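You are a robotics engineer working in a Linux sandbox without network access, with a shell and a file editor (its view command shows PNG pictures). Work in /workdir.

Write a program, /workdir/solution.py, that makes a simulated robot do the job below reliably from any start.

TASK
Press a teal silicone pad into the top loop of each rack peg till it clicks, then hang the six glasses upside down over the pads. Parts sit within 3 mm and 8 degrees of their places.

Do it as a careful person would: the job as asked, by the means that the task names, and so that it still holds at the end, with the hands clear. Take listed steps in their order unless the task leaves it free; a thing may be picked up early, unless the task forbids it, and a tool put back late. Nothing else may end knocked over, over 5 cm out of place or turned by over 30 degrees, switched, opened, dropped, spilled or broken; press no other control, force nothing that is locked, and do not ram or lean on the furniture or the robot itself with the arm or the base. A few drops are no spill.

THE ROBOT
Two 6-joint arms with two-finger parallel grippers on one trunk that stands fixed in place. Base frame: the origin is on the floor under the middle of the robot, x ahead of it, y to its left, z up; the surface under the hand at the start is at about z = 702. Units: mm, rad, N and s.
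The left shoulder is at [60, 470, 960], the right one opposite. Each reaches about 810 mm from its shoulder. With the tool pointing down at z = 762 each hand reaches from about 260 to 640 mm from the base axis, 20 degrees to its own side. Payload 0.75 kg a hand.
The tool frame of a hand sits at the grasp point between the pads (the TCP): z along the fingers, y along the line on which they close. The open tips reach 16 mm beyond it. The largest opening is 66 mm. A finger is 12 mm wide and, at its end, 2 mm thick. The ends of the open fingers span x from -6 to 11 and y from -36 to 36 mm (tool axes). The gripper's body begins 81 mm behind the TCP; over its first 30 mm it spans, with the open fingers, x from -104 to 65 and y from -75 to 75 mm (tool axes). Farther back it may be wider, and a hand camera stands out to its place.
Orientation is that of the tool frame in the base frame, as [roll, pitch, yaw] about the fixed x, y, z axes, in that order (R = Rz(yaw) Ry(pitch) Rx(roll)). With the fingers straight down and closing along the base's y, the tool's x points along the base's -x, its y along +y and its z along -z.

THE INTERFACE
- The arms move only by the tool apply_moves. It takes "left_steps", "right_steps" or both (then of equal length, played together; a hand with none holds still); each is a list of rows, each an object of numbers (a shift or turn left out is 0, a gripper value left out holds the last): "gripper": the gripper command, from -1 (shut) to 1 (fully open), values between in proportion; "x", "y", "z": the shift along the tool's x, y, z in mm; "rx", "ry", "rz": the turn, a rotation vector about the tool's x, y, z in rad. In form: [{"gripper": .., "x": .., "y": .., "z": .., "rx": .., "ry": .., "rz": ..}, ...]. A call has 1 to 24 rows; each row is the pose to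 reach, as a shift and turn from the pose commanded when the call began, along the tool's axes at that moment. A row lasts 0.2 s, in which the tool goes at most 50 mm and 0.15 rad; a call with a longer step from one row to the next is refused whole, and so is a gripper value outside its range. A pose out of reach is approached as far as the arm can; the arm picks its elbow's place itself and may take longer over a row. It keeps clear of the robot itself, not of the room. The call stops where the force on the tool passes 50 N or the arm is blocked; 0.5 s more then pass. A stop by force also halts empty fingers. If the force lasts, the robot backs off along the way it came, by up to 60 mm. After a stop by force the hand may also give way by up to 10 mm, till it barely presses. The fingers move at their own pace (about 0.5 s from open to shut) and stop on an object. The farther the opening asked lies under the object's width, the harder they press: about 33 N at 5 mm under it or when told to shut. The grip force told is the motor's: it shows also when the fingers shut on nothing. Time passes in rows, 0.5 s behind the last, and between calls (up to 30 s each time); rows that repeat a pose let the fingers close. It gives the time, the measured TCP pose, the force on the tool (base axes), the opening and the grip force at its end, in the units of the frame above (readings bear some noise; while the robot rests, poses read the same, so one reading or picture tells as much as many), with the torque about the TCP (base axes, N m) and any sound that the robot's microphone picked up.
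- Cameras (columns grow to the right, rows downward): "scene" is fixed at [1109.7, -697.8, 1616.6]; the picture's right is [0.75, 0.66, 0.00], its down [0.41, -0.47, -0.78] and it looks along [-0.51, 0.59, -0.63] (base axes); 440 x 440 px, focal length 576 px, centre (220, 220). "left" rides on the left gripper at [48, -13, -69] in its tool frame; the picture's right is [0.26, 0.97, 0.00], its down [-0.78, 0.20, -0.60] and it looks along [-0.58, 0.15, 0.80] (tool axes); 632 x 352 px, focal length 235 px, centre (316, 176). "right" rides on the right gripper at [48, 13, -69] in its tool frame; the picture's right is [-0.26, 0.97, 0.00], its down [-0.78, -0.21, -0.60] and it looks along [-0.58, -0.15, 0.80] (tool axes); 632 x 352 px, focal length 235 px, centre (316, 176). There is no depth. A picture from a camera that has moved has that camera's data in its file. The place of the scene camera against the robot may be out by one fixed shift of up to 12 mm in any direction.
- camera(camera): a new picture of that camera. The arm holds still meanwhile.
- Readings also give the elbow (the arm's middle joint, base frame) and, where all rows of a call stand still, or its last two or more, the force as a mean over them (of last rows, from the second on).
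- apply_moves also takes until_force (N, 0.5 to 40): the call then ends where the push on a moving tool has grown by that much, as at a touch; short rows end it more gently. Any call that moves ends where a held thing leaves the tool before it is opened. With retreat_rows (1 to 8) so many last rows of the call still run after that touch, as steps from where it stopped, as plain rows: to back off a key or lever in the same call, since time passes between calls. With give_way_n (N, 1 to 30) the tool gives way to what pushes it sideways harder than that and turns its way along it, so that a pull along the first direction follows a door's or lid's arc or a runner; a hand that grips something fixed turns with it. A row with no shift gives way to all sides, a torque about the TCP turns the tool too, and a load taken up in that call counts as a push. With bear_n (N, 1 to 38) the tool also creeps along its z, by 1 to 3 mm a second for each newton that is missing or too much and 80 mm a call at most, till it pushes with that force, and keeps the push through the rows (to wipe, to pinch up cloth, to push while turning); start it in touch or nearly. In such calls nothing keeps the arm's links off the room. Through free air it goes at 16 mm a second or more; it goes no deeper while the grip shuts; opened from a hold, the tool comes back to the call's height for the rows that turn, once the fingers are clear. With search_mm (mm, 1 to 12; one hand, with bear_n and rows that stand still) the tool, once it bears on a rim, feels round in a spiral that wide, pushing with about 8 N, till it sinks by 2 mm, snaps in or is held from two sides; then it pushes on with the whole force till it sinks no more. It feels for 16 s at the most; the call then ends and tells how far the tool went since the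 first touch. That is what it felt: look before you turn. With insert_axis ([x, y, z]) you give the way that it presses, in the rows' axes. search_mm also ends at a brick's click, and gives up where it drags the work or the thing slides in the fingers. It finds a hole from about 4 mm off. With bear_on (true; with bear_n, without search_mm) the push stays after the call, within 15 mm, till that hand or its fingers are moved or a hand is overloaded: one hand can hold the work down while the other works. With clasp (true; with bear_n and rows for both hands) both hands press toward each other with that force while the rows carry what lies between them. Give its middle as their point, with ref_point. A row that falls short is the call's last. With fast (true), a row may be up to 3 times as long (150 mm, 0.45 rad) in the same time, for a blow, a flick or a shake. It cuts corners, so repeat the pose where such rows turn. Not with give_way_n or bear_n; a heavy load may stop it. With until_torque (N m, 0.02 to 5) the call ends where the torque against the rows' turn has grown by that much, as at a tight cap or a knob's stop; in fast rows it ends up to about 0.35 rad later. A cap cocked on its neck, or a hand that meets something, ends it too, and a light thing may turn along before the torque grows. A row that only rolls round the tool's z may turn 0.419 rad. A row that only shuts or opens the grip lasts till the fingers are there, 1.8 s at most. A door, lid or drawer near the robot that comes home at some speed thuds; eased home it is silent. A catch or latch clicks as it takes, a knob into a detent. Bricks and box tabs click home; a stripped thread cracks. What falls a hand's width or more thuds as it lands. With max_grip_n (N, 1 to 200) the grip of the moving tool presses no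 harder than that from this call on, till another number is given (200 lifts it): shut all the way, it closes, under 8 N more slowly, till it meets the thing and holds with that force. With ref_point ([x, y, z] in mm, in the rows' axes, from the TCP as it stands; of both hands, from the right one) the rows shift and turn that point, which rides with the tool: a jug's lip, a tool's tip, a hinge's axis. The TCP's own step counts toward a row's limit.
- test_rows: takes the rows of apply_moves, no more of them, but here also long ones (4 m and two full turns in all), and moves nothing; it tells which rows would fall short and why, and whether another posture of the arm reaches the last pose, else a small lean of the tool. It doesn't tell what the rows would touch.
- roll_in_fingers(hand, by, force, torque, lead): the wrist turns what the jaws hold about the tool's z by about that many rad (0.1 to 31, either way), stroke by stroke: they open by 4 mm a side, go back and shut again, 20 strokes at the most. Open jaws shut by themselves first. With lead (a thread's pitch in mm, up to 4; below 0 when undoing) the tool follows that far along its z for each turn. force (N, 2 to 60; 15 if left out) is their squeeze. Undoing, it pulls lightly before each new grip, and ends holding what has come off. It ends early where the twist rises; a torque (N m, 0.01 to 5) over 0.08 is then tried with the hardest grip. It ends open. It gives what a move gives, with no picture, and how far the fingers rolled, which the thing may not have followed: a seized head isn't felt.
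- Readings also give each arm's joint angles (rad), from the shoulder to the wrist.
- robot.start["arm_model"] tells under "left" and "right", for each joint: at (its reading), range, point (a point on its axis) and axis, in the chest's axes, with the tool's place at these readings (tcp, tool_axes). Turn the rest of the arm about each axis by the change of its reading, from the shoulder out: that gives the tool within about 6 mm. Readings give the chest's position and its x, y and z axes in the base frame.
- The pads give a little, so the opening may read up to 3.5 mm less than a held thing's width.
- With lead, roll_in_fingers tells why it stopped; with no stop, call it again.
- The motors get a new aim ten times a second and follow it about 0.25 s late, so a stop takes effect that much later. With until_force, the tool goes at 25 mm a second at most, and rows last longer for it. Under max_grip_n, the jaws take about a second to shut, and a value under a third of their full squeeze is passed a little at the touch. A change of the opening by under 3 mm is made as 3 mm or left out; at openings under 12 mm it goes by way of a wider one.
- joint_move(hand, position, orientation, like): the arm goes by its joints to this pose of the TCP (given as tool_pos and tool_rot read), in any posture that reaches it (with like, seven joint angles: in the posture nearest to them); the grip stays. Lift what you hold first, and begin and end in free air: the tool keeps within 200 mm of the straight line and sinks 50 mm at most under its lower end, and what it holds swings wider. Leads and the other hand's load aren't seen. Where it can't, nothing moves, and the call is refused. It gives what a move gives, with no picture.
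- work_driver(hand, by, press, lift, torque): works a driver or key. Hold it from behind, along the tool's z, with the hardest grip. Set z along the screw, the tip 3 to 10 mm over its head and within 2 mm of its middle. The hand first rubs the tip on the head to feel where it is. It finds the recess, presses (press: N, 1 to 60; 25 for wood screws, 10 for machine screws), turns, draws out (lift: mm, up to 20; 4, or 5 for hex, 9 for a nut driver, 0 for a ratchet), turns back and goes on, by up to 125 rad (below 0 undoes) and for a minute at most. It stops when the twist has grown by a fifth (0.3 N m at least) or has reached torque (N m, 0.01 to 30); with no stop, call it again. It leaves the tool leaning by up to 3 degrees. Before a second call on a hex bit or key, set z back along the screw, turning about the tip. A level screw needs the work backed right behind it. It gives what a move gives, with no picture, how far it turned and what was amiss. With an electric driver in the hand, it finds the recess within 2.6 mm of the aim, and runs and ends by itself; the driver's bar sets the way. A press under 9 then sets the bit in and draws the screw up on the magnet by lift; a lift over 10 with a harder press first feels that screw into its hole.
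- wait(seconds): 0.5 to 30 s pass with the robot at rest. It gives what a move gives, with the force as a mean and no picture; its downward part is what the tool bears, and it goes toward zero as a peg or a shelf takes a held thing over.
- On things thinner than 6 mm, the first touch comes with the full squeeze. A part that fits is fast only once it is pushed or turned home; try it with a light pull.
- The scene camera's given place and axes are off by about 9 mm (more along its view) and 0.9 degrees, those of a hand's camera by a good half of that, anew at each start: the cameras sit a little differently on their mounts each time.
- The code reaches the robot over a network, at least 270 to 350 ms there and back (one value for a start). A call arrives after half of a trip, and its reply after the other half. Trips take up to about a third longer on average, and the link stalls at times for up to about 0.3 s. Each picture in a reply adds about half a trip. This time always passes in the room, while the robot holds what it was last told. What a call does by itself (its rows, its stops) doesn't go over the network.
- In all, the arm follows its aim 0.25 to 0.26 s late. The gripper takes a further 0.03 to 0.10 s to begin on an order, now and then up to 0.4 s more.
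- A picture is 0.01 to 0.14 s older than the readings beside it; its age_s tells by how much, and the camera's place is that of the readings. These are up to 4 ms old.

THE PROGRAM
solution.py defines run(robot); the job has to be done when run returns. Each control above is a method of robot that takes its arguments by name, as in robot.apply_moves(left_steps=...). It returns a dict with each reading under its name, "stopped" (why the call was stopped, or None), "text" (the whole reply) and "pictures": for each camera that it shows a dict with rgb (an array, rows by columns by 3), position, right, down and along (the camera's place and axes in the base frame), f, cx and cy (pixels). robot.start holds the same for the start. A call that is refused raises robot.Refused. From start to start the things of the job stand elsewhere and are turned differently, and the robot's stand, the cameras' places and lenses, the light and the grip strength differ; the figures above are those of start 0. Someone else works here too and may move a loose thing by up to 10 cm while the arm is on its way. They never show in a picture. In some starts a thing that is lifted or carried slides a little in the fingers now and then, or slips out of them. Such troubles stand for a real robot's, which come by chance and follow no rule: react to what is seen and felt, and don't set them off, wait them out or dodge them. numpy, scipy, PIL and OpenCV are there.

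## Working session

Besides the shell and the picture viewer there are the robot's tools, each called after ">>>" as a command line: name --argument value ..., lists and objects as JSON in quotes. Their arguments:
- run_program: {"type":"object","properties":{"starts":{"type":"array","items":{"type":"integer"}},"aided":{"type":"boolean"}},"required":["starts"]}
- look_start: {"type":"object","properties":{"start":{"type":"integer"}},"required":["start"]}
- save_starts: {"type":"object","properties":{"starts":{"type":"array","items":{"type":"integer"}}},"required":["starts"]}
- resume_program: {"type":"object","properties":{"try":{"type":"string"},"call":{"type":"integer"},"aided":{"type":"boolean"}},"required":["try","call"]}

Start 0 reads:
time: 0.0
left_tool_pos: [367.3, 303.3, 1021.4]
left_tool_rot: [3.131, -0.018, 3.14]
left_force: [1.1, -0.2, -0.8]
left_torque: [-0.03, 0.03, -0.01]
left_width: 66.0
left_grip_force: 0.0
left_joint angles: [0.497, -0.01, 0.0, 1.714, -0.002, 1.461, 0.494]
left_elbow: [109.9, 443.0, 1260.9]
right_tool_pos: [345.6, -62.9, 1014.9]
right_tool_rot: [-3.123, -0.014, -3.136]
right_force: [0.1, 0.6, -0.3]
right_torque: [0.0, -0.02, -0.02]
right_width: 66.0
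right_grip_force: 0.1
right_joint angles: [0.958, 0.532, 0.0, 0.951, 0.0, 1.682, 0.953]
right_elbow: [176.9, -303.1, 1188.1]
chest position: [-0.1, 0.1, 959.8]
chest axes: [[1.0, -0.0003, 0.0], [0.0003, 1.0, 0.0], [0.0, 0.0, 1.0]]
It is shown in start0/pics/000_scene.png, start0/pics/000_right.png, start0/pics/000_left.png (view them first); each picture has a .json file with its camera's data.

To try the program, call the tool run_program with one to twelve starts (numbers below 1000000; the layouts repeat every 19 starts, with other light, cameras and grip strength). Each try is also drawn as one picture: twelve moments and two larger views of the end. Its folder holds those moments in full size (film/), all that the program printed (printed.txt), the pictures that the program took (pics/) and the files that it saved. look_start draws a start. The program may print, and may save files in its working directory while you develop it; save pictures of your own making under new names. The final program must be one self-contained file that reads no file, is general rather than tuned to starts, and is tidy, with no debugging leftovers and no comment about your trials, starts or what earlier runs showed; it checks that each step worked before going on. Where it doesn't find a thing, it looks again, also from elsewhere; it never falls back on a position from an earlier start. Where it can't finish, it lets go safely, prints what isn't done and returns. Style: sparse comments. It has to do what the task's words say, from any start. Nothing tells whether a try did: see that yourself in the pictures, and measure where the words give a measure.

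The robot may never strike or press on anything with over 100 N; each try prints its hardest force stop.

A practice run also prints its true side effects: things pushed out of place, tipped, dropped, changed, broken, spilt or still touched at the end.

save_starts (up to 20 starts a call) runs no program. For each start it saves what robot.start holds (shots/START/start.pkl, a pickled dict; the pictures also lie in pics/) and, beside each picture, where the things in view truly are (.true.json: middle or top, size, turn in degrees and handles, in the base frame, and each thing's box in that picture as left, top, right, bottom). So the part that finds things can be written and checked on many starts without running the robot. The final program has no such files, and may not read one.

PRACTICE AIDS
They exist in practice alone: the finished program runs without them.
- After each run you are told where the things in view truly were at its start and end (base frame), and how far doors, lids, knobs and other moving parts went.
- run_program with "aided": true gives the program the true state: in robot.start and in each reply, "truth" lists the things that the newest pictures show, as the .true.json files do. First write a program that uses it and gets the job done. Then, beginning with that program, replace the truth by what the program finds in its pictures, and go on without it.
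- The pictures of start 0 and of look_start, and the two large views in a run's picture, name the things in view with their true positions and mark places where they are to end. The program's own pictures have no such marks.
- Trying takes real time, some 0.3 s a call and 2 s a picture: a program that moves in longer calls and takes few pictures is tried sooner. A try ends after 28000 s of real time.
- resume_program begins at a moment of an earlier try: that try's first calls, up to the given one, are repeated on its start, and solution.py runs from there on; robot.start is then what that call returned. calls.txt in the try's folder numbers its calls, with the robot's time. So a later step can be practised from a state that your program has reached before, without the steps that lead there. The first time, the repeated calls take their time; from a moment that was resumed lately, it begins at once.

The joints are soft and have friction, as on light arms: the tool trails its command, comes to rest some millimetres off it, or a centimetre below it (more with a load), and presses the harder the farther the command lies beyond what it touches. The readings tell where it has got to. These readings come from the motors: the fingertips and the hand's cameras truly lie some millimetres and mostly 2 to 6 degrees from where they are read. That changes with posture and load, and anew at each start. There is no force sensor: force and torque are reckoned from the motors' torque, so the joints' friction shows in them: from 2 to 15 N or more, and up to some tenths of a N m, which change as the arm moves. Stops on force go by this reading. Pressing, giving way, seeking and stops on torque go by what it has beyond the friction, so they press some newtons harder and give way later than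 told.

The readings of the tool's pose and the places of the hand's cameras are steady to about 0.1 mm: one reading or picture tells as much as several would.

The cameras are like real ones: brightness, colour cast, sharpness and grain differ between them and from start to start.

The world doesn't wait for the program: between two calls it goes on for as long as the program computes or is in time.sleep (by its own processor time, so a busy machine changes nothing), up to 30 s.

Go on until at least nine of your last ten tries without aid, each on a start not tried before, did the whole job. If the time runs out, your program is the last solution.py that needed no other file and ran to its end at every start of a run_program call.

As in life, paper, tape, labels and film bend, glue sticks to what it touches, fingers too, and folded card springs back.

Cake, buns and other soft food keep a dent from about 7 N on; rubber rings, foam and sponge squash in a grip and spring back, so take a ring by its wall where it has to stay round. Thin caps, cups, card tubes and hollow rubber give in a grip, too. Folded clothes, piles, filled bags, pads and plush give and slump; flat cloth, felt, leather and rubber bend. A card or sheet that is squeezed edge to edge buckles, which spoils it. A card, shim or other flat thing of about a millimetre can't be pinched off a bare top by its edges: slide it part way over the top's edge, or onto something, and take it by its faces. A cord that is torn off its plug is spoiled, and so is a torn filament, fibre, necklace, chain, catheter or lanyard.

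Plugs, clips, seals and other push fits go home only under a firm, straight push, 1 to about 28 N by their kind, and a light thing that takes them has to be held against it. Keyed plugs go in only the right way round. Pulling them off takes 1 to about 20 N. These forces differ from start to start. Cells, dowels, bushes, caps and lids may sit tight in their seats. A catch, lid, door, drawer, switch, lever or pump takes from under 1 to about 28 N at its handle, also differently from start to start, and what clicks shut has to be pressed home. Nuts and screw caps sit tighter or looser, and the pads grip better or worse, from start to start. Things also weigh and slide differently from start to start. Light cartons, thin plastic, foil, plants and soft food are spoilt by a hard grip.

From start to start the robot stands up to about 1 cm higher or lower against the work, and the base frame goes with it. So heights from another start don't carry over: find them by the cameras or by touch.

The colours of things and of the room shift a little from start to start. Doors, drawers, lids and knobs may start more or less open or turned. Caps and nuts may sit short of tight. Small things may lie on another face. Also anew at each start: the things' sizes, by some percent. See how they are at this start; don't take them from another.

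```bash
cd /workdir && ls -laR . | head -50 && for f in start0/pics/*.json; do echo $f; cat $f; echo; done; nproc; free -g; python3 -V
```

```text
.:
total 16
drwxr-xr-x  4 agent agent 4096 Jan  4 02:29 .
drwxr-xr-x 22 root  root  4096 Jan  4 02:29 ..
drwxr-xr-x  2 agent agent 4096 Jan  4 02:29 pics
drwxr-xr-x  3 agent agent 4096 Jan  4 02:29 start0

./pics:
total 8
drwxr-xr-x 2 agent agent 4096 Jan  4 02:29 .
drwxr-xr-x 4 agent agent 4096 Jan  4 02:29 ..

./start0:
total 12
drwxr-xr-x 3 agent agent 4096 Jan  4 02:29 .
drwxr-xr-x 4 agent agent 4096 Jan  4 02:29 ..
drwxr-xr-x 2 agent agent 4096 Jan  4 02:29 pics

./start0/pics:
total 948
drwxr-xr-x 2 agent agent   4096 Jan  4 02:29 .
drwxr-xr-x 3 agent agent   4096 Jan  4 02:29 ..
-rw-r--r-- 1 agent agent    195 Jan  1  1970 000_left.json
-rw-r--r-- 1 agent agent 297305 Jan  1  1970 000_left.png
-rw-r--r-- 1 agent agent    197 Jan  1  1970 000_right.json
-rw-r--r-- 1 agent agent 332863 Jan  1  1970 000_right.png
-rw-r--r-- 1 agent agent    197 Jan  1  1970 000_scene.json
-rw-r--r-- 1 agent agent 315124 Jan  1  1970 000_scene.png
start0/pics/000_left.json
{"position": [320.9, 289.6, 1092.4], "right": [-0.2537, 0.9672, 0.0151], "down": [0.7864, 0.1972, 0.5854], "along": [0.5632, 0.1604, -0.8106], "f": 235.2, "cx": 316.0, "cy": 176.0, "age_s": 0.04}
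start0/pics/000_right.json
{"position": [298.8, -48.4, 1084.2], "right": [0.2508, 0.9677, -0.023], "down": [0.7845, -0.1893, 0.5906], "along": [0.5672, -0.1662, -0.8067], "f": 235.2, "cx": 316.0, "cy": 176.0, "age_s": 0.034}
start0/pics/000_scene.json
{"position": [1109.7, -697.8, 1616.6], "right": [0.7537, 0.6572, 0.0], "down": [0.4135, -0.4743, -0.7772], "along": [-0.5108, 0.5858, -0.6292], "f": 576.0, "cx": 220.0, "cy": 220.0, "age_s": 0.046}
2
               total        used        free      shared  buff/cache   available
Mem:               3           0           3           0           0           3
Swap:              0           0           0
Python 3.13.15
```

View /workdir/start0/pics/000_scene.png

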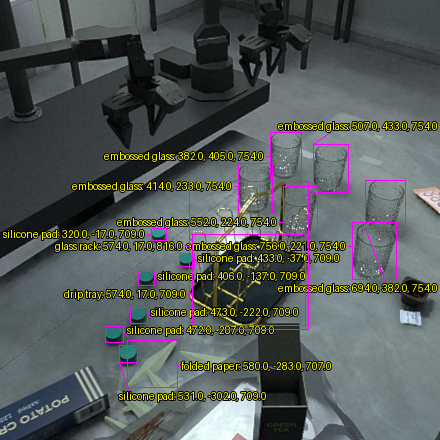

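View /workdir/start0/pics/000_right.png

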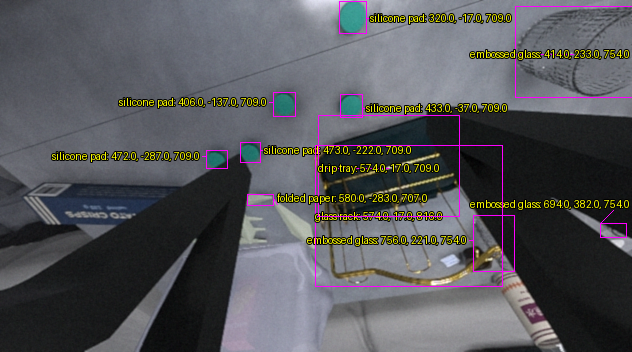

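View /workdir/start0/pics/000_left.png

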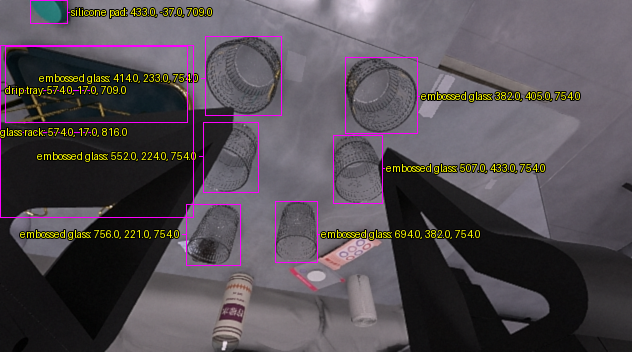

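>>> save_starts --starts '[0,1,2,3,4,5,6,7,8,9,10,11,12,13,14,15,16,17,18]'

```text
shots/0: start.pkl, pics/000_scene.true.json, pics/000_right.true.json, pics/000_left.true.json
shots/1: start.pkl, pics/000_scene.true.json, pics/000_right.true.json, pics/000_left.true.json
shots/2: start.pkl, pics/000_scene.true.json, pics/000_right.true.json, pics/000_left.true.json
shots/3: start.pkl, pics/000_scene.true.json, pics/000_right.true.json, pics/000_left.true.json
shots/4: start.pkl, pics/000_scene.true.json, pics/000_right.true.json, pics/000_left.true.json
shots/5: start.pkl, pics/000_scene.true.json, pics/000_right.true.json, pics/000_left.true.json
shots/6: start.pkl, pics/000_scene.true.json, pics/000_right.true.json, pics/000_left.true.json
shots/7: start.pkl, pics/000_scene.true.json, pics/000_right.true.json, pics/000_left.true.json
shots/8: start.pkl, pics/000_scene.true.json, pics/000_right.true.json, pics/000_left.true.json
shots/9: start.pkl, pics/000_scene.true.json, pics/000_right.true.json, pics/000_left.true.json
shots/10: start.pkl, pics/000_scene.true.json, pics/000_right.true.json, pics/000_left.true.json
shots/11: start.pkl, pics/000_scene.true.json, pics/000_right.true.json, pics/000_left.true.json
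shots/12: start.pkl, pics/000_scene.true.json, pics/000_right.true.json, pics/000_left.true.json
shots/13: start.pkl, pics/000_scene.true.json, pics/000_right.true.json, pics/000_left.true.json
shots/14: start.pkl, pics/000_scene.true.json, pics/000_right.true.json, pics/000_left.true.json
shots/15: start.pkl, pics/000_scene.true.json, pics/000_right.true.json, pics/000_left.true.json
shots/16: start.pkl, pics/000_scene.true.json, pics/000_right.true.json, pics/000_left.true.json
shots/17: start.pkl, pics/000_scene.true.json, pics/000_right.true.json, pics/000_left.true.json
shots/18: start.pkl, pics/000_scene.true.json, pics/000_right.true.json, pics/000_left.true.json
```

>>> look_start --start 1

```text
time: 0.0
left_tool_pos: [309.8, 171.5, 1077.9]
left_tool_rot: [3.124, -0.014, 3.139]
left_force: [0.6, -0.3, -0.3]
left_torque: [-0.07, -0.04, 0.0]
left_width: 66.0
left_grip_force: 0.1
left_joint angles: [0.874, 0.12, 0.0, 1.361, 0.0, 1.682, 0.869]
left_elbow: [121.0, 397.0, 1251.1]
right_tool_pos: [332.7, -116.5, 975.5]
right_tool_rot: [-3.124, -0.014, -3.136]
right_force: [0.0, 0.5, 0.3]
right_torque: [-0.01, 0.01, -0.02]
right_width: 66.0
right_grip_force: 0.1
right_joint angles: [0.913, 0.335, 0.0, 1.398, 0.002, 1.431, 0.906]
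right_elbow: [155.1, -347.0, 1224.1]
chest position: [0.1, -0.1, 960.1]
chest axes: [[1.0, 0.0, 0.0], [0.0, 1.0, 0.0], [0.0, 0.0, 1.0]]
pictures: runs/002_start1/pics/000_scene.png, runs/002_start1/pics/000_right.png, runs/002_start1/pics/000_left.png
```

```bash
cd /workdir && cat shots/0/pics/000_scene.true.json; echo; ls shots/0/pics; python3 -c "
import pickle
d=pickle.load(open('shots/0/start.pkl','rb'))
for k,v in d.items():
    if k=='pictures':
        for c,p in v.items(): print(c,{a:(b.shape if hasattr(b,'shape') and a=='rgb' else b) for a,b in p.items()})
    else: print(k,repr(v))
"; pip list 2>/dev/null
```

```text
{"time_s": 0.0, "things": [{"name": "embossed glass", "centre": [382.0, 405.0, 754.0], "size": [83.0, 83.0, 104.0], "yaw": -75.0, "tilt": 0, "foot_top_z": [701.0, 806.0], "box": [270, 132, 301, 179]}, {"name": "embossed glass", "centre": [507.0, 433.0, 754.0], "size": [83.0, 83.0, 104.0], "yaw": -70.0, "tilt": 0, "foot_top_z": [701.0, 806.0], "box": [313, 144, 348, 192]}, {"name": "embossed glass", "centre": [414.0, 233.0, 754.0], "size": [83.0, 83.0, 104.0], "yaw": -18.0, "tilt": 0, "foot_top_z": [701.0, 806.0], "box": [238, 163, 272, 213]}, {"name": "embossed glass", "centre": [552.0, 224.0, 754.0], "size": [83.0, 83.0, 104.0], "yaw": 31.0, "tilt": 0, "foot_top_z": [701.0, 806.0], "box": [283, 186, 317, 239]}, {"name": "embossed glass", "centre": [694.0, 382.0, 754.0], "size": [83.0, 83.0, 104.0], "yaw": 76.0, "tilt": 0, "foot_top_z": [701.0, 806.0], "box": [365, 180, 405, 229]}, {"name": "embossed glass", "centre": [756.0, 221.0, 754.0], "size": [83.0, 83.0, 104.0], "yaw": -162.0, "tilt": 0, "foot_top_z": [701.0, 806.0], "box": [352, 222, 396, 279]}, {"name": "silicone pad", "centre": [433.0, -37.0, 709.0], "size": [34.0, 34.0, 16.0], "yaw":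 77.0, "tilt": 0, "foot_top_z": [701.0, 717.0], "box": [179, 253, 194, 266]}, {"name": "silicone pad", "centre": [472.0, -287.0, 709.0], "size": [34.0, 34.0, 16.0], "yaw": -97.0, "tilt": 0, "foot_top_z": [701.0, 717.0], "box": [105, 326, 123, 342]}, {"name": "silicone pad", "centre": [320.0, -17.0, 709.0], "size": [34.0, 34.0, 16.0], "yaw": -104.0, "tilt": 0, "foot_top_z": [701.0, 717.0], "box": [151, 228, 166, 240]}, {"name": "silicone pad", "centre": [406.0, -137.0, 709.0], "size": [34.0, 34.0, 16.0], "yaw": 27.0, "tilt": 0, "foot_top_z": [701.0, 717.0], "box": [138, 271, 154, 285]}, {"name": "silicone pad", "centre": [473.0, -222.0, 709.0], "size": [34.0, 34.0, 16.0], "yaw": 86.0, "tilt": 0, "foot_top_z": [701.0, 717.0], "box": [130, 307, 147, 323]}, {"name": "silicone pad", "centre": [531.0, -302.0, 709.0], "size": [34.0, 34.0, 16.0], "yaw": -85.0, "tilt": 0, "foot_top_z": [701.0, 717.0], "box": [119, 345, 137, 362]}, {"name": "glass rack", "centre": [574.0, 17.0, 816.0], "size": [262.0, 171.0, 229.0], "yaw": -85.0, "tilt": 0, "foot_top_z": [701.0, 930.0], "handles": [[574.0, 17.0, 926.0]], "box": [189, 181, 308, 329]}, {"name": "drip tray", "centre": [574.0, 17.0, 709.0], "size": [249.0, 179.0, 15.0], "yaw": -85.0, "tilt": 0, "foot_top_z": [701.0, 717.0], "box": [192, 234, 305, 325]}, {"name": "folded paper", "centre": [580.0, -283.0, 707.0], "corners": [[583.0, -346.0, 702.0], [583.0, -220.0, 714.0], [577.0, -220.0, 714.0], [576.0, -346.0, 702.0]], "top_z": 716.0, "own_corners": [[577.0, -220.0, 714.0], [576.0, -346.0, 702.0], [583.0, -346.0, 702.0], [583.0, -220.0, 714.0]], "lies_open": 1.0, "box": [127, 340, 177, 387]}]}
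000_left.json
000_left.png
000_left.true.json
000_right.json
000_right.png
000_right.true.json
000_scene.json
000_scene.png
000_scene.true.json
stopped None
text 'time: 0.0\nleft_tool_pos: [367.3, 303.3, 1021.4]\nleft_tool_rot: [3.131, -0.018, 3.14]\nleft_force: [1.1, -0.2, -0.8]\nleft_torque: [-0.03, 0.03, -0.01]\nleft_width: 66.0\nleft_grip_force: 0.0\nleft_joint angles: [0.497, -0.01, 0.0, 1.714, -0.002, 1.461, 0.494]\nleft_elbow: [109.9, 443.0, 1260.9]\nright_tool_pos: [345.6, -62.9, 1014.9]\nright_tool_rot: [-3.123, -0.014, -3.136]\nright_force: [0.1, 0.6, -0.3]\nright_torque: [0.0, -0.02, -0.02]\nright_width: 66.0\nright_grip_force: 0.1\nright_joint angles: [0.958, 0.532, 0.0, 0.951, 0.0, 1.682, 0.953]\nright_elbow: [176.9, -303.1, 1188.1]\nchest position: [-0.1, 0.1, 959.8]\nchest axes: [[1.0, -0.0003, 0.0], [0.0003, 1.0, 0.0], [0.0, 0.0, 1.0]]'
time 0.0
left_tool_pos [367.3, 303.3, 1021.4]
left_tool_rot [3.131, -0.018, 3.14]
left_force [1.1, -0.2, -0.8]
left_torque [-0.03, 0.03, -0.01]
left_width 66.0
left_grip_force 0.0
left_joint angles [0.497, -0.01, 0.0, 1.714, -0.002, 1.461, 0.494]
left_elbow [109.9, 443.0, 1260.9]
right_tool_pos [345.6, -62.9, 1014.9]
right_tool_rot [-3.123, -0.014, -3.136]
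right_force [0.1, 0.6, -0.3]
right_torque [0.0, -0.02, -0.02]
right_width 66.0
right_grip_force 0.1
right_joint angles [0.958, 0.532, 0.0, 0.951, 0.0, 1.682, 0.953]
right_elbow [176.9, -303.1, 1188.1]
chest position [-0.1, 0.1, 959.8]
chest axes [[1.0, -0.0003, 0.0], [0.0003, 1.0, 0.0], [0.0, 0.0, 1.0]]
scene {'position': array([1109.7, -697.8, 1616.6]), 'right': array([0.7537, 0.6572, 0.    ]), 'down': array([ 0.4135, -0.4743, -0.7772]), 'along': array([-0.5108,  0.5858, -0.6292]), 'f': 576.0, 'cx': 220.0, 'cy': 220.0, 'age_s': 0.046, 'rgb': (440, 440, 3)}
right {'position': array([ 298.8,  -48.4, 1084.2]), 'right': array([ 0.2508,  0.9677, -0.023 ]), 'down': array([ 0.7845, -0.1893,  0.5906]), 'along': array([ 0.5672, -0.1662, -0.8067]), 'f': 235.2, 'cx': 316.0, 'cy': 176.0, 'age_s': 0.034, 'rgb': (352, 632, 3)}
left {'position': array([ 320.9,  289.6, 1092.4]), 'right': array([-0.2537,  0.9672,  0.0151]), 'down': array([0.7864, 0.1972, 0.5854]), 'along': array([ 0.5632,  0.1604, -0.8106]), 'f': 235.2, 'cx': 316.0, 'cy': 176.0, 'age_s': 0.04, 'rgb': (352, 632, 3)}
arm_model {'left': {'at': [0.49672, -0.0103, 0.0, 1.71356, -0.00087, 1.46014, 0.49428], 'range': [[-3.05433, 3.05433], [-1.81514, 1.22173], [0.0, 0.0], [0.03491, 3.10669], [-3.05433, 3.05433], [-1.8326, 2.19911], [-3.05433, 3.05433]], 'point': [[60.0, 470.0, -48.0], [60.0, 470.0, 0.0], [60.0, 470.0, 0.0], [109.6, 443.1, 300.6], [283.9, 348.6, 274.2], [371.1, 301.4, 261.0], [369.1, 302.6, 156.2]], 'axis': [[0.0, 0.0, -1.0], [0.4765, 0.8791, 0.0], [0.0, 0.0, 0.0], [0.4765, 0.8791, 0.0], [-0.8714, 0.4724, 0.1321], [0.4767, 0.8791, 0.0009], [0.0188, -0.0112, 0.9998]], 'slides': [False, False, False, False, False, False, False], 'tcp': [367.4, 303.6, 61.3], 'tool_axes': [[-0.9998, 0.0016, 0.018], [0.0018, 0.9999,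 0.0112], [-0.018, 0.0112, -0.9998]]}, 'right': {'at': [0.95888, 0.53215, 0.0, 0.9512, 0.00052, 1.68302, 0.9526], 'range': [[-3.05433, 3.05433], [-1.81514, 1.22173], [0.0, 0.0], [0.03491, 3.10669], [-3.05433, 3.05433], [-1.8326, 2.19911], [-3.05433, 3.05433]], 'point': [[60.0, -470.0, -48.1], [60.0, -470.0, 0.0], [60.0, -470.0, 0.0], [176.9, -303.4, 228.3], [291.4, -140.3, 245.7], [348.6, -58.8, 254.5], [347.0, -60.8, 149.7]], 'axis': [[0.0, 0.0, 1.0], [-0.8186, 0.5744, 0.0], [0.0, 0.0, 0.0], [-0.8186, 0.5744, 0.0], [0.5722, 0.8154, 0.0872], [-0.8186, 0.5744, 0.0006], [-0.0148, -0.02, -0.9997]], 'slides': [False, False, False, False, False, False, False], 'tcp': [345.7, -62.7, 54.8], 'tool_axes': [[-0.9999, -0.0055, 0.0141], [-0.0058, 0.9998, -0.0199], [-0.014, -0.02, -0.9997]]}}
```

View /workdir/runs/002_start1/pics/000_scene.png

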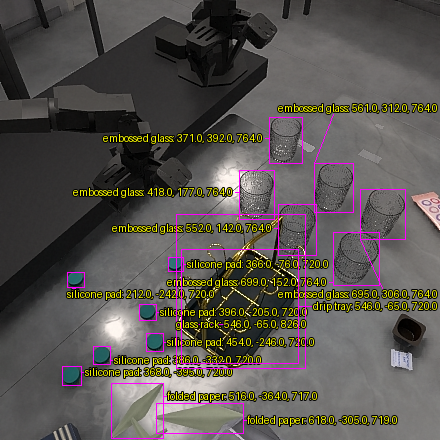

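```bash
cd /workdir && mkdir -p tmp && cat > tab.py <<'E'
import json,pickle
for s in range(19):
    d=pickle.load(open(f'shots/{s}/start.pkl','rb'))
    T={}
    for c in ['scene','left','right']:
        for t in json.load(open(f'shots/{s}/pics/000_{c}.true.json'))['things']:
            T[(t['name'],tuple(t['centre']))]=t
    print('==',s,d['left_tool_pos'],d['right_tool_pos'],d['pictures']['scene']['position'],d['pictures']['scene']['f'],d['pictures']['left']['f'],d['pictures']['right']['f'], d['arm_model']['left']['point'][1])
    for n in ['glass rack','drip tray','embossed glass','silicone pad']:
        L=[t for t in T.values() if t['name']==n]
        print(' ',n,L[0]['size'],L[0]['foot_top_z'],[ [int(x) for x in t['centre'][:2]]+([t['yaw']] if 'ra' in n else [])+([t['tilt']] if t['tilt'] else []) for t in L])
    print('  other',[(t['name'],[int(x) for x in t['centre']]) for t in T.values() if t['name'] not in ['glass rack','drip tray','embossed glass','silicone pad']])
E
python3 tab.py
python3 -c "
from PIL import Image
im=Image.open('shots/0/pics/000_scene.png').crop((90,110,420,380)).resize((1320,1080),Image.LANCZOS); im.save('tmp/a.png')
im=Image.open('shots/0/pics/000_right.png').crop((260,70,560,320)).resize((1200,1000),Image.LANCZOS); im.save('tmp/b.png')
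"
```

```text
== 0 [367.3, 303.3, 1021.4] [345.6, -62.9, 1014.9] [1109.7 -697.8 1616.6] 576.0 235.2 235.2 [60.0, 470.0, 0.0]
  glass rack [262.0, 171.0, 229.0] [701.0, 930.0] [[574, 17, -85.0]]
  drip tray [249.0, 179.0, 15.0] [701.0, 717.0] [[574, 17, -85.0]]
  embossed glass [83.0, 83.0, 104.0] [701.0, 806.0] [[382, 405], [507, 433], [414, 233], [552, 224], [694, 382], [756, 221]]
  silicone pad [34.0, 34.0, 16.0] [701.0, 717.0] [[433, -37], [472, -287], [320, -17], [406, -137], [473, -222], [531, -302]]
  other [('folded paper', [580, -283, 707])]
== 1 [309.8, 171.5, 1077.9] [332.7, -116.5, 975.5] [ 763.  -457.8 1603.8] 441.2 235.2 235.2 [60.0, 470.0, 0.0]
  glass rack [262.0, 171.0, 229.0] [712.0, 941.0] [[546, -65, -91.0]]
  drip tray [249.0, 179.0, 15.0] [712.0, 727.0] [[546, -65, -91.0]]
  embossed glass [83.0, 83.0, 104.0] [712.0, 816.0] [[371, 392], [561, 312], [418, 177], [552, 142], [695, 306], [699, 152]]
  silicone pad [34.0, 34.0, 16.0] [712.0, 728.0] [[366, -76], [368, -395], [212, -242], [454, -246], [386, -332], [396, -205]]
  other [('folded paper', [516, -364, 717]), ('folded paper', [618, -305, 719])]
== 2 [389.9, 317.5, 1027.3] [281.9, -61.3, 1042.5] [ 564.7 -538.7 1452.4] 433.4 235.2 235.2 [60.0, 470.0, 0.0]
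  glass rack [262.0, 171.0, 229.0] [709.0, 938.0] [[521, 138, -72.0]]
  drip tray [249.0, 179.0, 15.0] [709.0, 724.0] [[521, 138, -72.0]]
  embossed glass [83.0, 83.0, 104.0] [709.0, 813.0] [[259, 490], [445, 540], [372, 335], [343, 184], [528, 464], [675, 288]]
  silicone pad [34.0, 34.0, 16.0] [709.0, 725.0] [[417, -72], [513, -118], [334, 44], [454, -173], [593, -56], [540, -197]]
  other []
== 3 [380.9, 171.6, 989.1] [326.5, -134.2, 1037.5] [ 699.4 -474.  1594.2] 425.0 235.2 235.2 [60.0, 470.0, 0.0]
  glass rack [262.0, 171.0, 229.0] [703.0, 932.0] [[560, -97, -82.0]]
  drip tray [249.0, 179.0, 15.0] [703.0, 718.0] [[560, -97, -82.0]]
  embossed glass [83.0, 83.0, 104.0] [703.0, 807.0] [[355, 323], [603, 403], [367, 165], [492, 158], [661, 269], [624, 114]]
  silicone pad [34.0, 34.0, 16.0] [703.0, 719.0] [[382, 63], [562, -302], [264, -343], [495, -355], [421, -299], [405, -118]]
  other []
== 4 [317.6, 156.4, 1029.7] [320.0, -149.7, 1013.5] [ 413.9 -570.2 1655.9] 427.8 235.2 235.2 [60.0, 470.0, 0.0]
  glass rack [262.0, 171.0, 229.0] [698.0, 927.0] [[594, -22, -74.0]]
  drip tray [249.0, 179.0, 15.0] [698.0, 713.0] [[594, -22, -74.0]]
  embossed glass [83.0, 83.0, 104.0] [698.0, 802.0] [[339, 394], [605, 467], [403, 272], [528, 153], [530, 330], [618, 228]]
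  silicone pad [34.0, 34.0, 16.0] [698.0, 714.0] [[541, -408], [449, -84], [425, -298], [454, -168], [658, -192], [582, -270]]
  other []
== 5 [340.4, 243.6, 1081.6] [342.7, -79.7, 1025.8] [ 837.8 -328.5 1600.2] 444.2 235.2 235.2 [60.0, 470.0, 0.0]
  glass rack [262.0, 171.0, 229.0] [708.0, 937.0] [[573, 38, -74.0]]
  drip tray [249.0, 179.0, 15.0] [708.0, 723.0] [[573, 38, -74.0]]
  embossed glass [83.0, 83.0, 104.0] [708.0, 812.0] [[338, 382], [445, 406], [374, 209], [564, 245], [613, 392], [683, 274]]
  silicone pad [34.0, 34.0, 16.0] [708.0, 724.0] [[438, -33], [620, -156], [318, -181], [529, -166], [589, -231], [531, -259]]
  other []
== 6 [359.4, 213.7, 1056.2] [272.5, -94.3, 1069.7] [ 545.5  939.4 1472.5] 466.7 235.2 235.2 [60.0, 470.0, 0.0]
  glass rack [262.0, 171.0, 229.0] [708.0, 937.0] [[609, 81, -80.0]]
  drip tray [249.0, 179.0, 15.0] [708.0, 724.0] [[609, 81, -80.0]]
  embossed glass [83.0, 83.0, 104.0] [708.0, 813.0] [[402, 429], [506, 563], [433, 274], [570, 280], [591, 423], [763, 237]]
  silicone pad [34.0, 34.0, 16.0] [708.0, 724.0] [[488, -210], [448, 93], [393, -197], [583, -144], [457, -7], [553, -226]]
  other []
== 7 [334.0, 706.6, 988.3] [368.7, -196.8, 1032.1] [ 940.  -500.8 1530.7] 422.3 235.2 235.2 [60.0, 470.0, 0.0]
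  glass rack [262.0, 171.0, 229.0] [695.0, 924.0] [[578, -60, -83.0]]
  drip tray [249.0, 179.0, 15.0] [695.0, 710.0] [[578, -60, -83.0]]
  embossed glass [83.0, 83.0, 104.0] [695.0, 799.0] [[473, 445], [676, 390], [382, 210], [612, 133], [651, 253], [533, 236]]
  silicone pad [34.0, 34.0, 16.0] [695.0, 711.0] [[541, -317], [436, -158], [285, -168], [459, -297], [443, -237], [550, -384]]
  other [('folded paper', [591, -360, 701])]
== 8 [264.8, 117.9, 1074.8] [398.4, -191.8, 971.7] [ 746.7  508.6 1682.4] 427.3 235.2 235.2 [60.0, 470.0, 0.0]
  glass rack [262.0, 171.0, 229.0] [708.0, 937.0] [[551, -115, -89.0]]
  drip tray [249.0, 179.0, 15.0] [708.0, 724.0] [[551, -115, -89.0]]
  embossed glass [83.0, 83.0, 104.0] [708.0, 813.0] [[556, 451], [458, 262], [428, 99], [547, 104], [719, 215], [579, 282]]
  silicone pad [34.0, 34.0, 16.0] [708.0, 724.0] [[470, -442], [509, -303], [220, -248], [390, -19], [388, -291], [457, -390]]
  other [('folded paper', [534, -414, 714]), ('folded paper', [628, -343, 714])]
== 9 [346.4, 64.4, 973.4] [309.3, -171.4, 1089.3] [ 772.6 -554.  1617.2] 444.1 235.2 235.2 [60.0, 470.0, 0.0]
  glass rack [262.0, 171.0, 229.0] [712.0, 941.0] [[560, -154, -97.0]]
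  drip tray [249.0, 179.0, 15.0] [712.0, 727.0] [[560, -154, -97.0]]
  embossed glass [83.0, 83.0, 104.0] [712.0, 816.0] [[459, 292], [584, 236], [435, 168], [403, -25], [708, 176], [639, 39]]
  silicone pad [34.0, 34.0, 16.0] [712.0, 728.0] [[406, -121], [400, -209], [198, -437], [461, -389], [387, -373], [374, -303]]
  other []
== 10 [317.6, 272.7, 1089.6] [283.3, -50.9, 1053.4] [ 787.  -534.9 1446. ] 444.2 235.2 235.2 [60.0, 470.0, 0.0]
  glass rack [262.0, 171.0, 229.0] [699.0, 928.0] [[561, 56, -80.0]]Traceback (most recent call last):
  File "/workdir/tab.py", line 11, in <module>
    print(' ',n,L[0]['size'],L[0]['foot_top_z'],[ [int(x) for x in t['centre'][:2]]+([t['yaw']] if 'ra' in n else [])+([t['tilt']] if t['tilt'] else []) for t in L])
                ~^^^
IndexError: list index out of range
```

View /workdir/tmp/a.png

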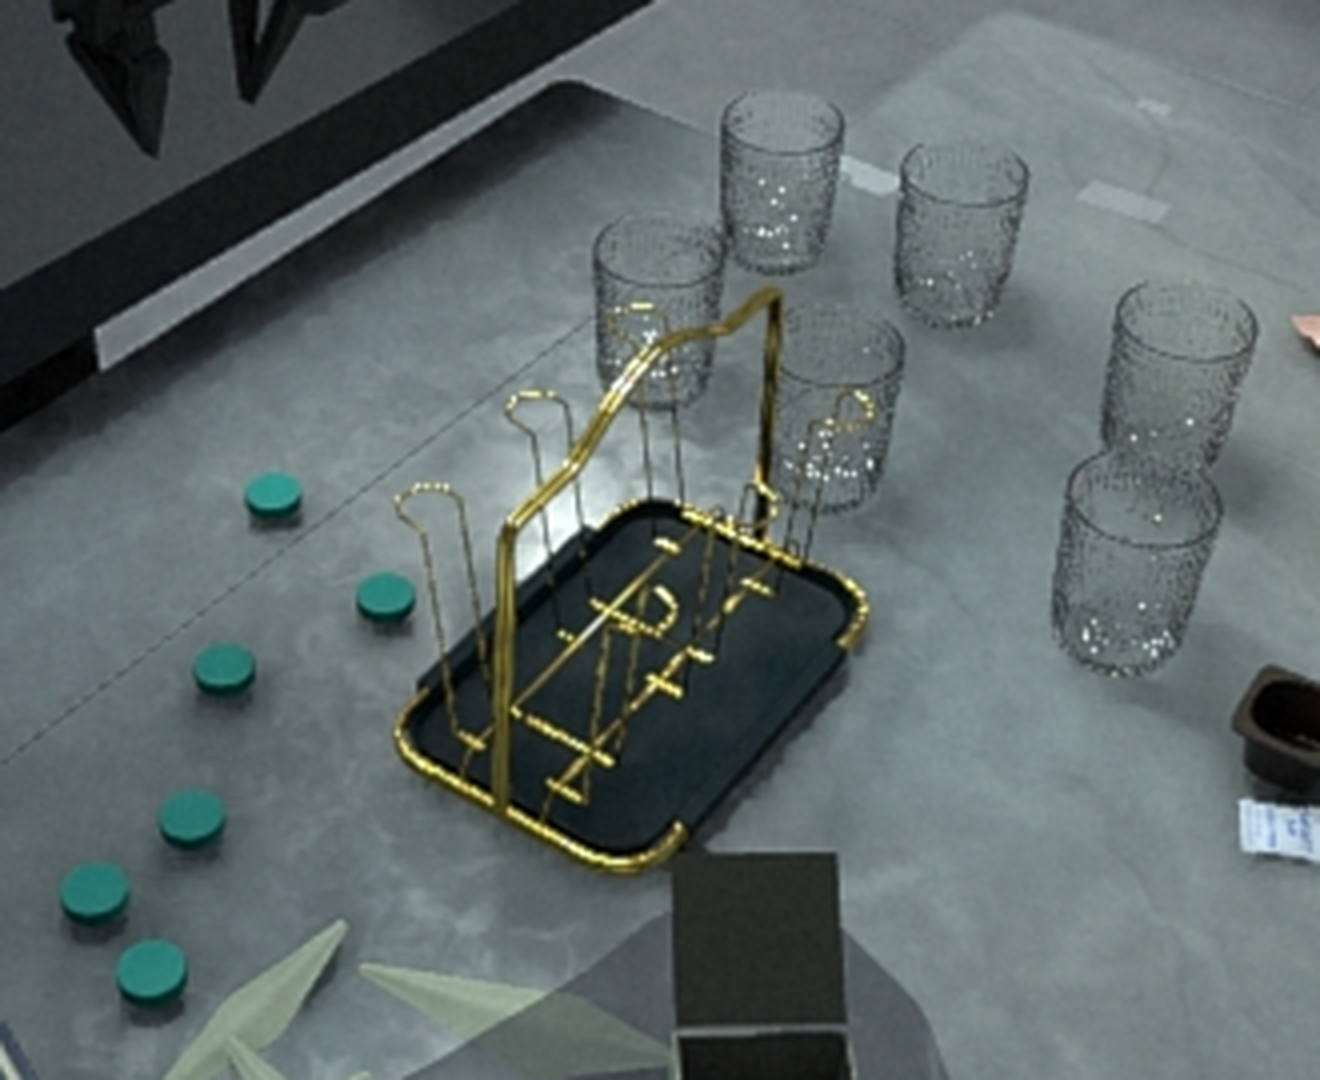

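View /workdir/tmp/b.png

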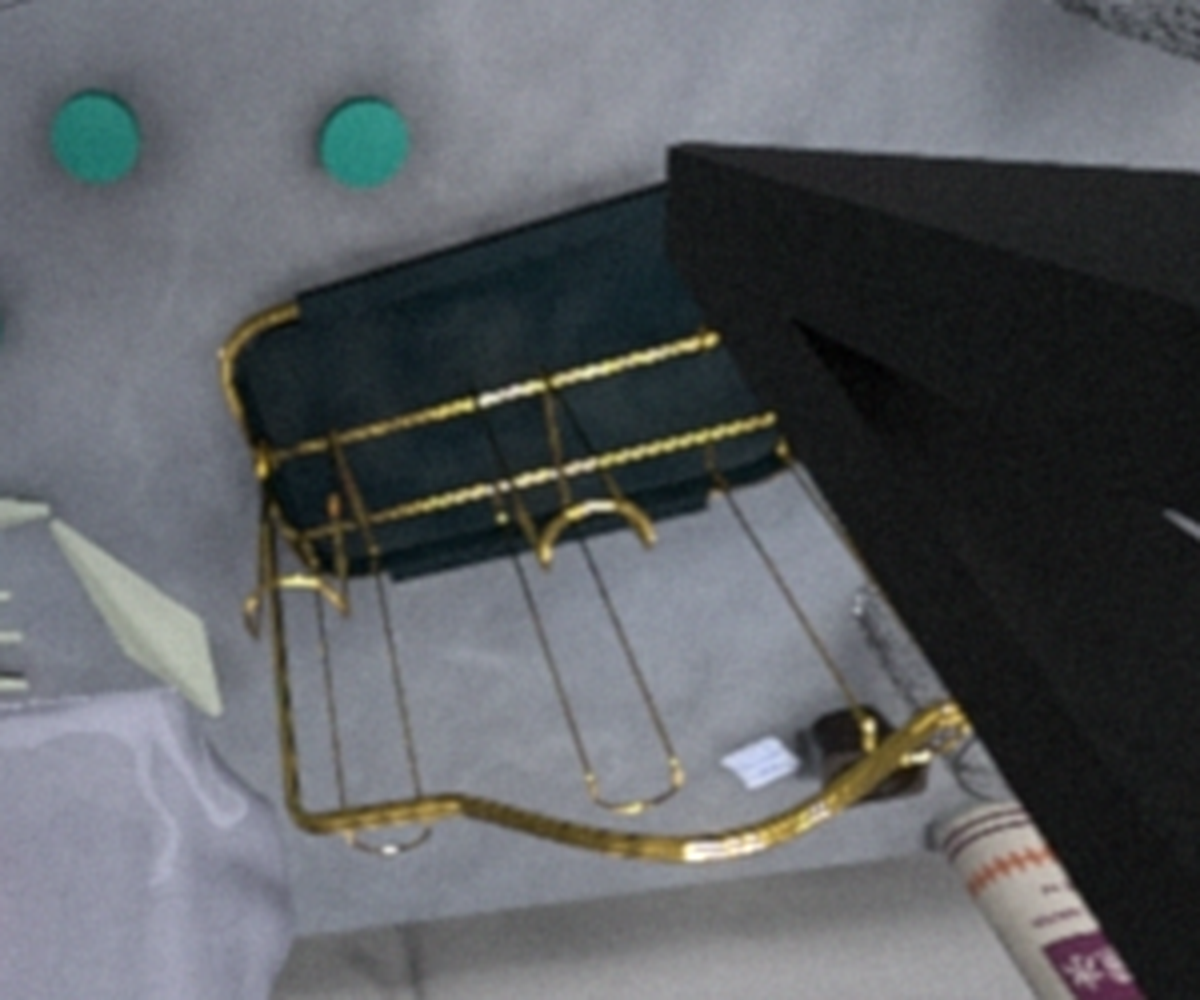

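```bash
cd /workdir && sed -i 's/^        print(. .,n,L/        if L: print(" ",n,L/' tab.py && python3 tab.py | tail -54 | grep -v 'drip tray'
python3 -c "
from PIL import Image
W=Image.new('RGB',(440*4,440*3))
for i in range(12): W.paste(Image.open(f'shots/{i}/pics/000_scene.png'),(440*(i%4),440*(i//4)))
W.save('tmp/a.png')
W=Image.new('RGB',(440*4,440*2))
for i in range(7): W.paste(Image.open(f'shots/{i+12}/pics/000_scene.png'),(440*(i%4),440*(i//4)))
W.save('tmp/b.png')
"
```

```text
  other []
== 10 [317.6, 272.7, 1089.6] [283.3, -50.9, 1053.4] [ 787.  -534.9 1446. ] 444.2 235.2 235.2 [60.0, 470.0, 0.0]
  glass rack [262.0, 171.0, 229.0] [699.0, 928.0] [[561, 56, -80.0]]
  embossed glass [83.0, 83.0, 104.0] [699.0, 803.0] [[374, 408], [483, 389], [373, 155], [503, 240], [645, 448], [652, 302]]
  silicone pad [34.0, 34.0, 16.0] [699.0, 715.0] [[395, -20], [444, -307], [348, -147], [510, -147], [443, -72], [472, -220]]
  other []
== 11 [341.3, 90.6, 1030.2] [311.4, -168.1, 1082.0] [1514.2  269.  1665.7] 520.3 235.2 235.2 [60.0, 470.0, 0.0]
  glass rack [262.0, 171.0, 229.0] [713.0, 942.0] [[557, -36, -84.0]]
  embossed glass [83.0, 83.0, 104.0] [713.0, 817.0] [[374, 344], [484, 480], [411, 224], [538, 189], [731, 272], [628, 191]]
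  silicone pad [34.0, 34.0, 16.0] [713.0, 729.0] [[441, -390], [388, -39], [332, -385], [484, -301], [535, -239], [389, -175]]
  other []
== 12 [333.6, 116.8, 1029.1] [330.1, -125.4, 1052.7] [ 843.2 -468.1 1623.1] 408.7 235.2 235.2 [60.0, 470.0, 0.0]
  glass rack [262.0, 171.0, 229.0] [696.0, 925.0] [[593, 11, -78.0]]
  embossed glass [83.0, 83.0, 104.0] [696.0, 800.0] [[375, 415], [510, 428], [401, 299], [557, 191], [520, 316], [758, 328]]
  silicone pad [34.0, 34.0, 16.0] [696.0, 712.0] [[624, -192], [509, -183], [404, -7], [584, -353], [450, -90], [476, -311]]
  other []
== 13 [368.2, 333.7, 1017.6] [349.9, -12.2, 965.6] [1078.2 -209.6 1434.4] 367.7 235.2 235.2 [60.0, 470.0, 0.0]
  glass rack [257.0, 168.0, 224.0] [706.0, 930.0] [[536, 110, -79.0]]
  embossed glass [81.0, 81.0, 102.0] [706.0, 808.0] [[332, 488], [673, 448], [351, 362], [348, 231], [572, 375], [683, 254]]
  silicone pad [33.0, 33.0, 16.0] [706.0, 722.0] [[514, -230], [573, -60], [375, -251], [396, 32], [432, -67], [516, -118]]
  other [('folded paper', [574, -187, 711]), ('tea box flap', [572, -287, 784])]
== 14 [305.3, 179.6, 1070.9] [341.2, -87.0, 1002.0] [1114.6 -135.4 1454.3] 452.9 235.2 235.2 [60.0, 470.0, 0.0]
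  glass rack [261.0, 170.0, 228.0] [697.0, 925.0] [[579, 20, -84.0]]
  embossed glass [83.0, 83.0, 104.0] [697.0, 801.0] [[410, 402], [528, 443], [444, 263], [564, 204], [653, 365], [725, 223]]
  silicone pad [34.0, 34.0, 16.0] [697.0, 713.0] [[457, -197], [433, 13], [363, -257], [433, 126], [438, -79], [489, -284]]
  other [('folded paper', [587, -280, 702])]
== 15 [386.8, 239.9, 1020.6] [333.5, -113.4, 1016.4] [ 903.7 -112.4 1596.4] 468.6 235.2 235.2 [60.0, 470.0, 0.0]
  glass rack [262.0, 171.0, 229.0] [698.0, 927.0] [[599, -12, -79.0]]
  embossed glass [83.0, 83.0, 104.0] [698.0, 802.0] [[374, 353], [483, 402], [394, 201], [548, 200], [626, 347], [653, 201]]
  silicone pad [34.0, 34.0, 16.0] [698.0, 714.0] [[564, -206], [450, -174], [317, -108], [446, -9], [486, -283], [542, -272]]
  other []
== 16 [356.9, 218.1, 998.6] [337.3, -99.3, 984.3] [ 564.4 -522.7 1552.8] 424.1 235.2 235.2 [60.0, 470.0, 0.0]
  glass rack [262.0, 171.0, 229.0] [700.0, 929.0] [[564, 1, -80.0]]
  embossed glass [83.0, 83.0, 104.0] [700.0, 804.0] [[355, 384], [493, 338], [374, 166], [509, 201], [676, 366], [711, 215]]
  silicone pad [34.0, 34.0, 16.0] [700.0, 716.0] [[408, -72], [445, -179], [329, -184], [437, -263], [545, -239], [530, -178]]
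  other [('folded paper', [595, -297, 706])]
== 17 [320.6, 148.6, 1022.1] [333.0, -117.3, 1050.4] [ 877.6  770.4 1379.6] 495.1 235.2 235.2 [60.0, 470.0, 0.0]
  glass rack [254.0, 166.0, 222.0] [713.0, 935.0] [[554, 20, -75.0]]
  embossed glass [80.0, 80.0, 101.0] [713.0, 814.0] [[369, 39], [344, 448], [403, 315], [509, 199], [706, 352], [718, 195]]
  silicone pad [33.0, 33.0, 16.0] [713.0, 728.0] [[380, -131], [488, -194], [353, -373], [601, -157], [534, -326], [495, -270]]
  other []
== 18 [332.3, 119.6, 994.0] [382.5, -165.1, 967.4] [1227.3  -73.1 1401.5] 366.7 235.2 235.2 [60.0, 470.0, 0.0]
  glass rack [262.0, 171.0, 229.0] [704.0, 933.0] [[558, -45, -86.0]]
  embossed glass [83.0, 83.0, 104.0] [704.0, 808.0] [[438, 396], [668, 424], [386, 41], [646, 146], [690, 301], [454, 206]]
  silicone pad [34.0, 34.0, 16.0] [704.0, 720.0] [[397, -367], [418, -186], [225, -350], [498, -321], [412, -70], [510, -228]]
  other [('folded paper', [554, -345, 709]), ('folded paper', [644, -277, 710])]
```

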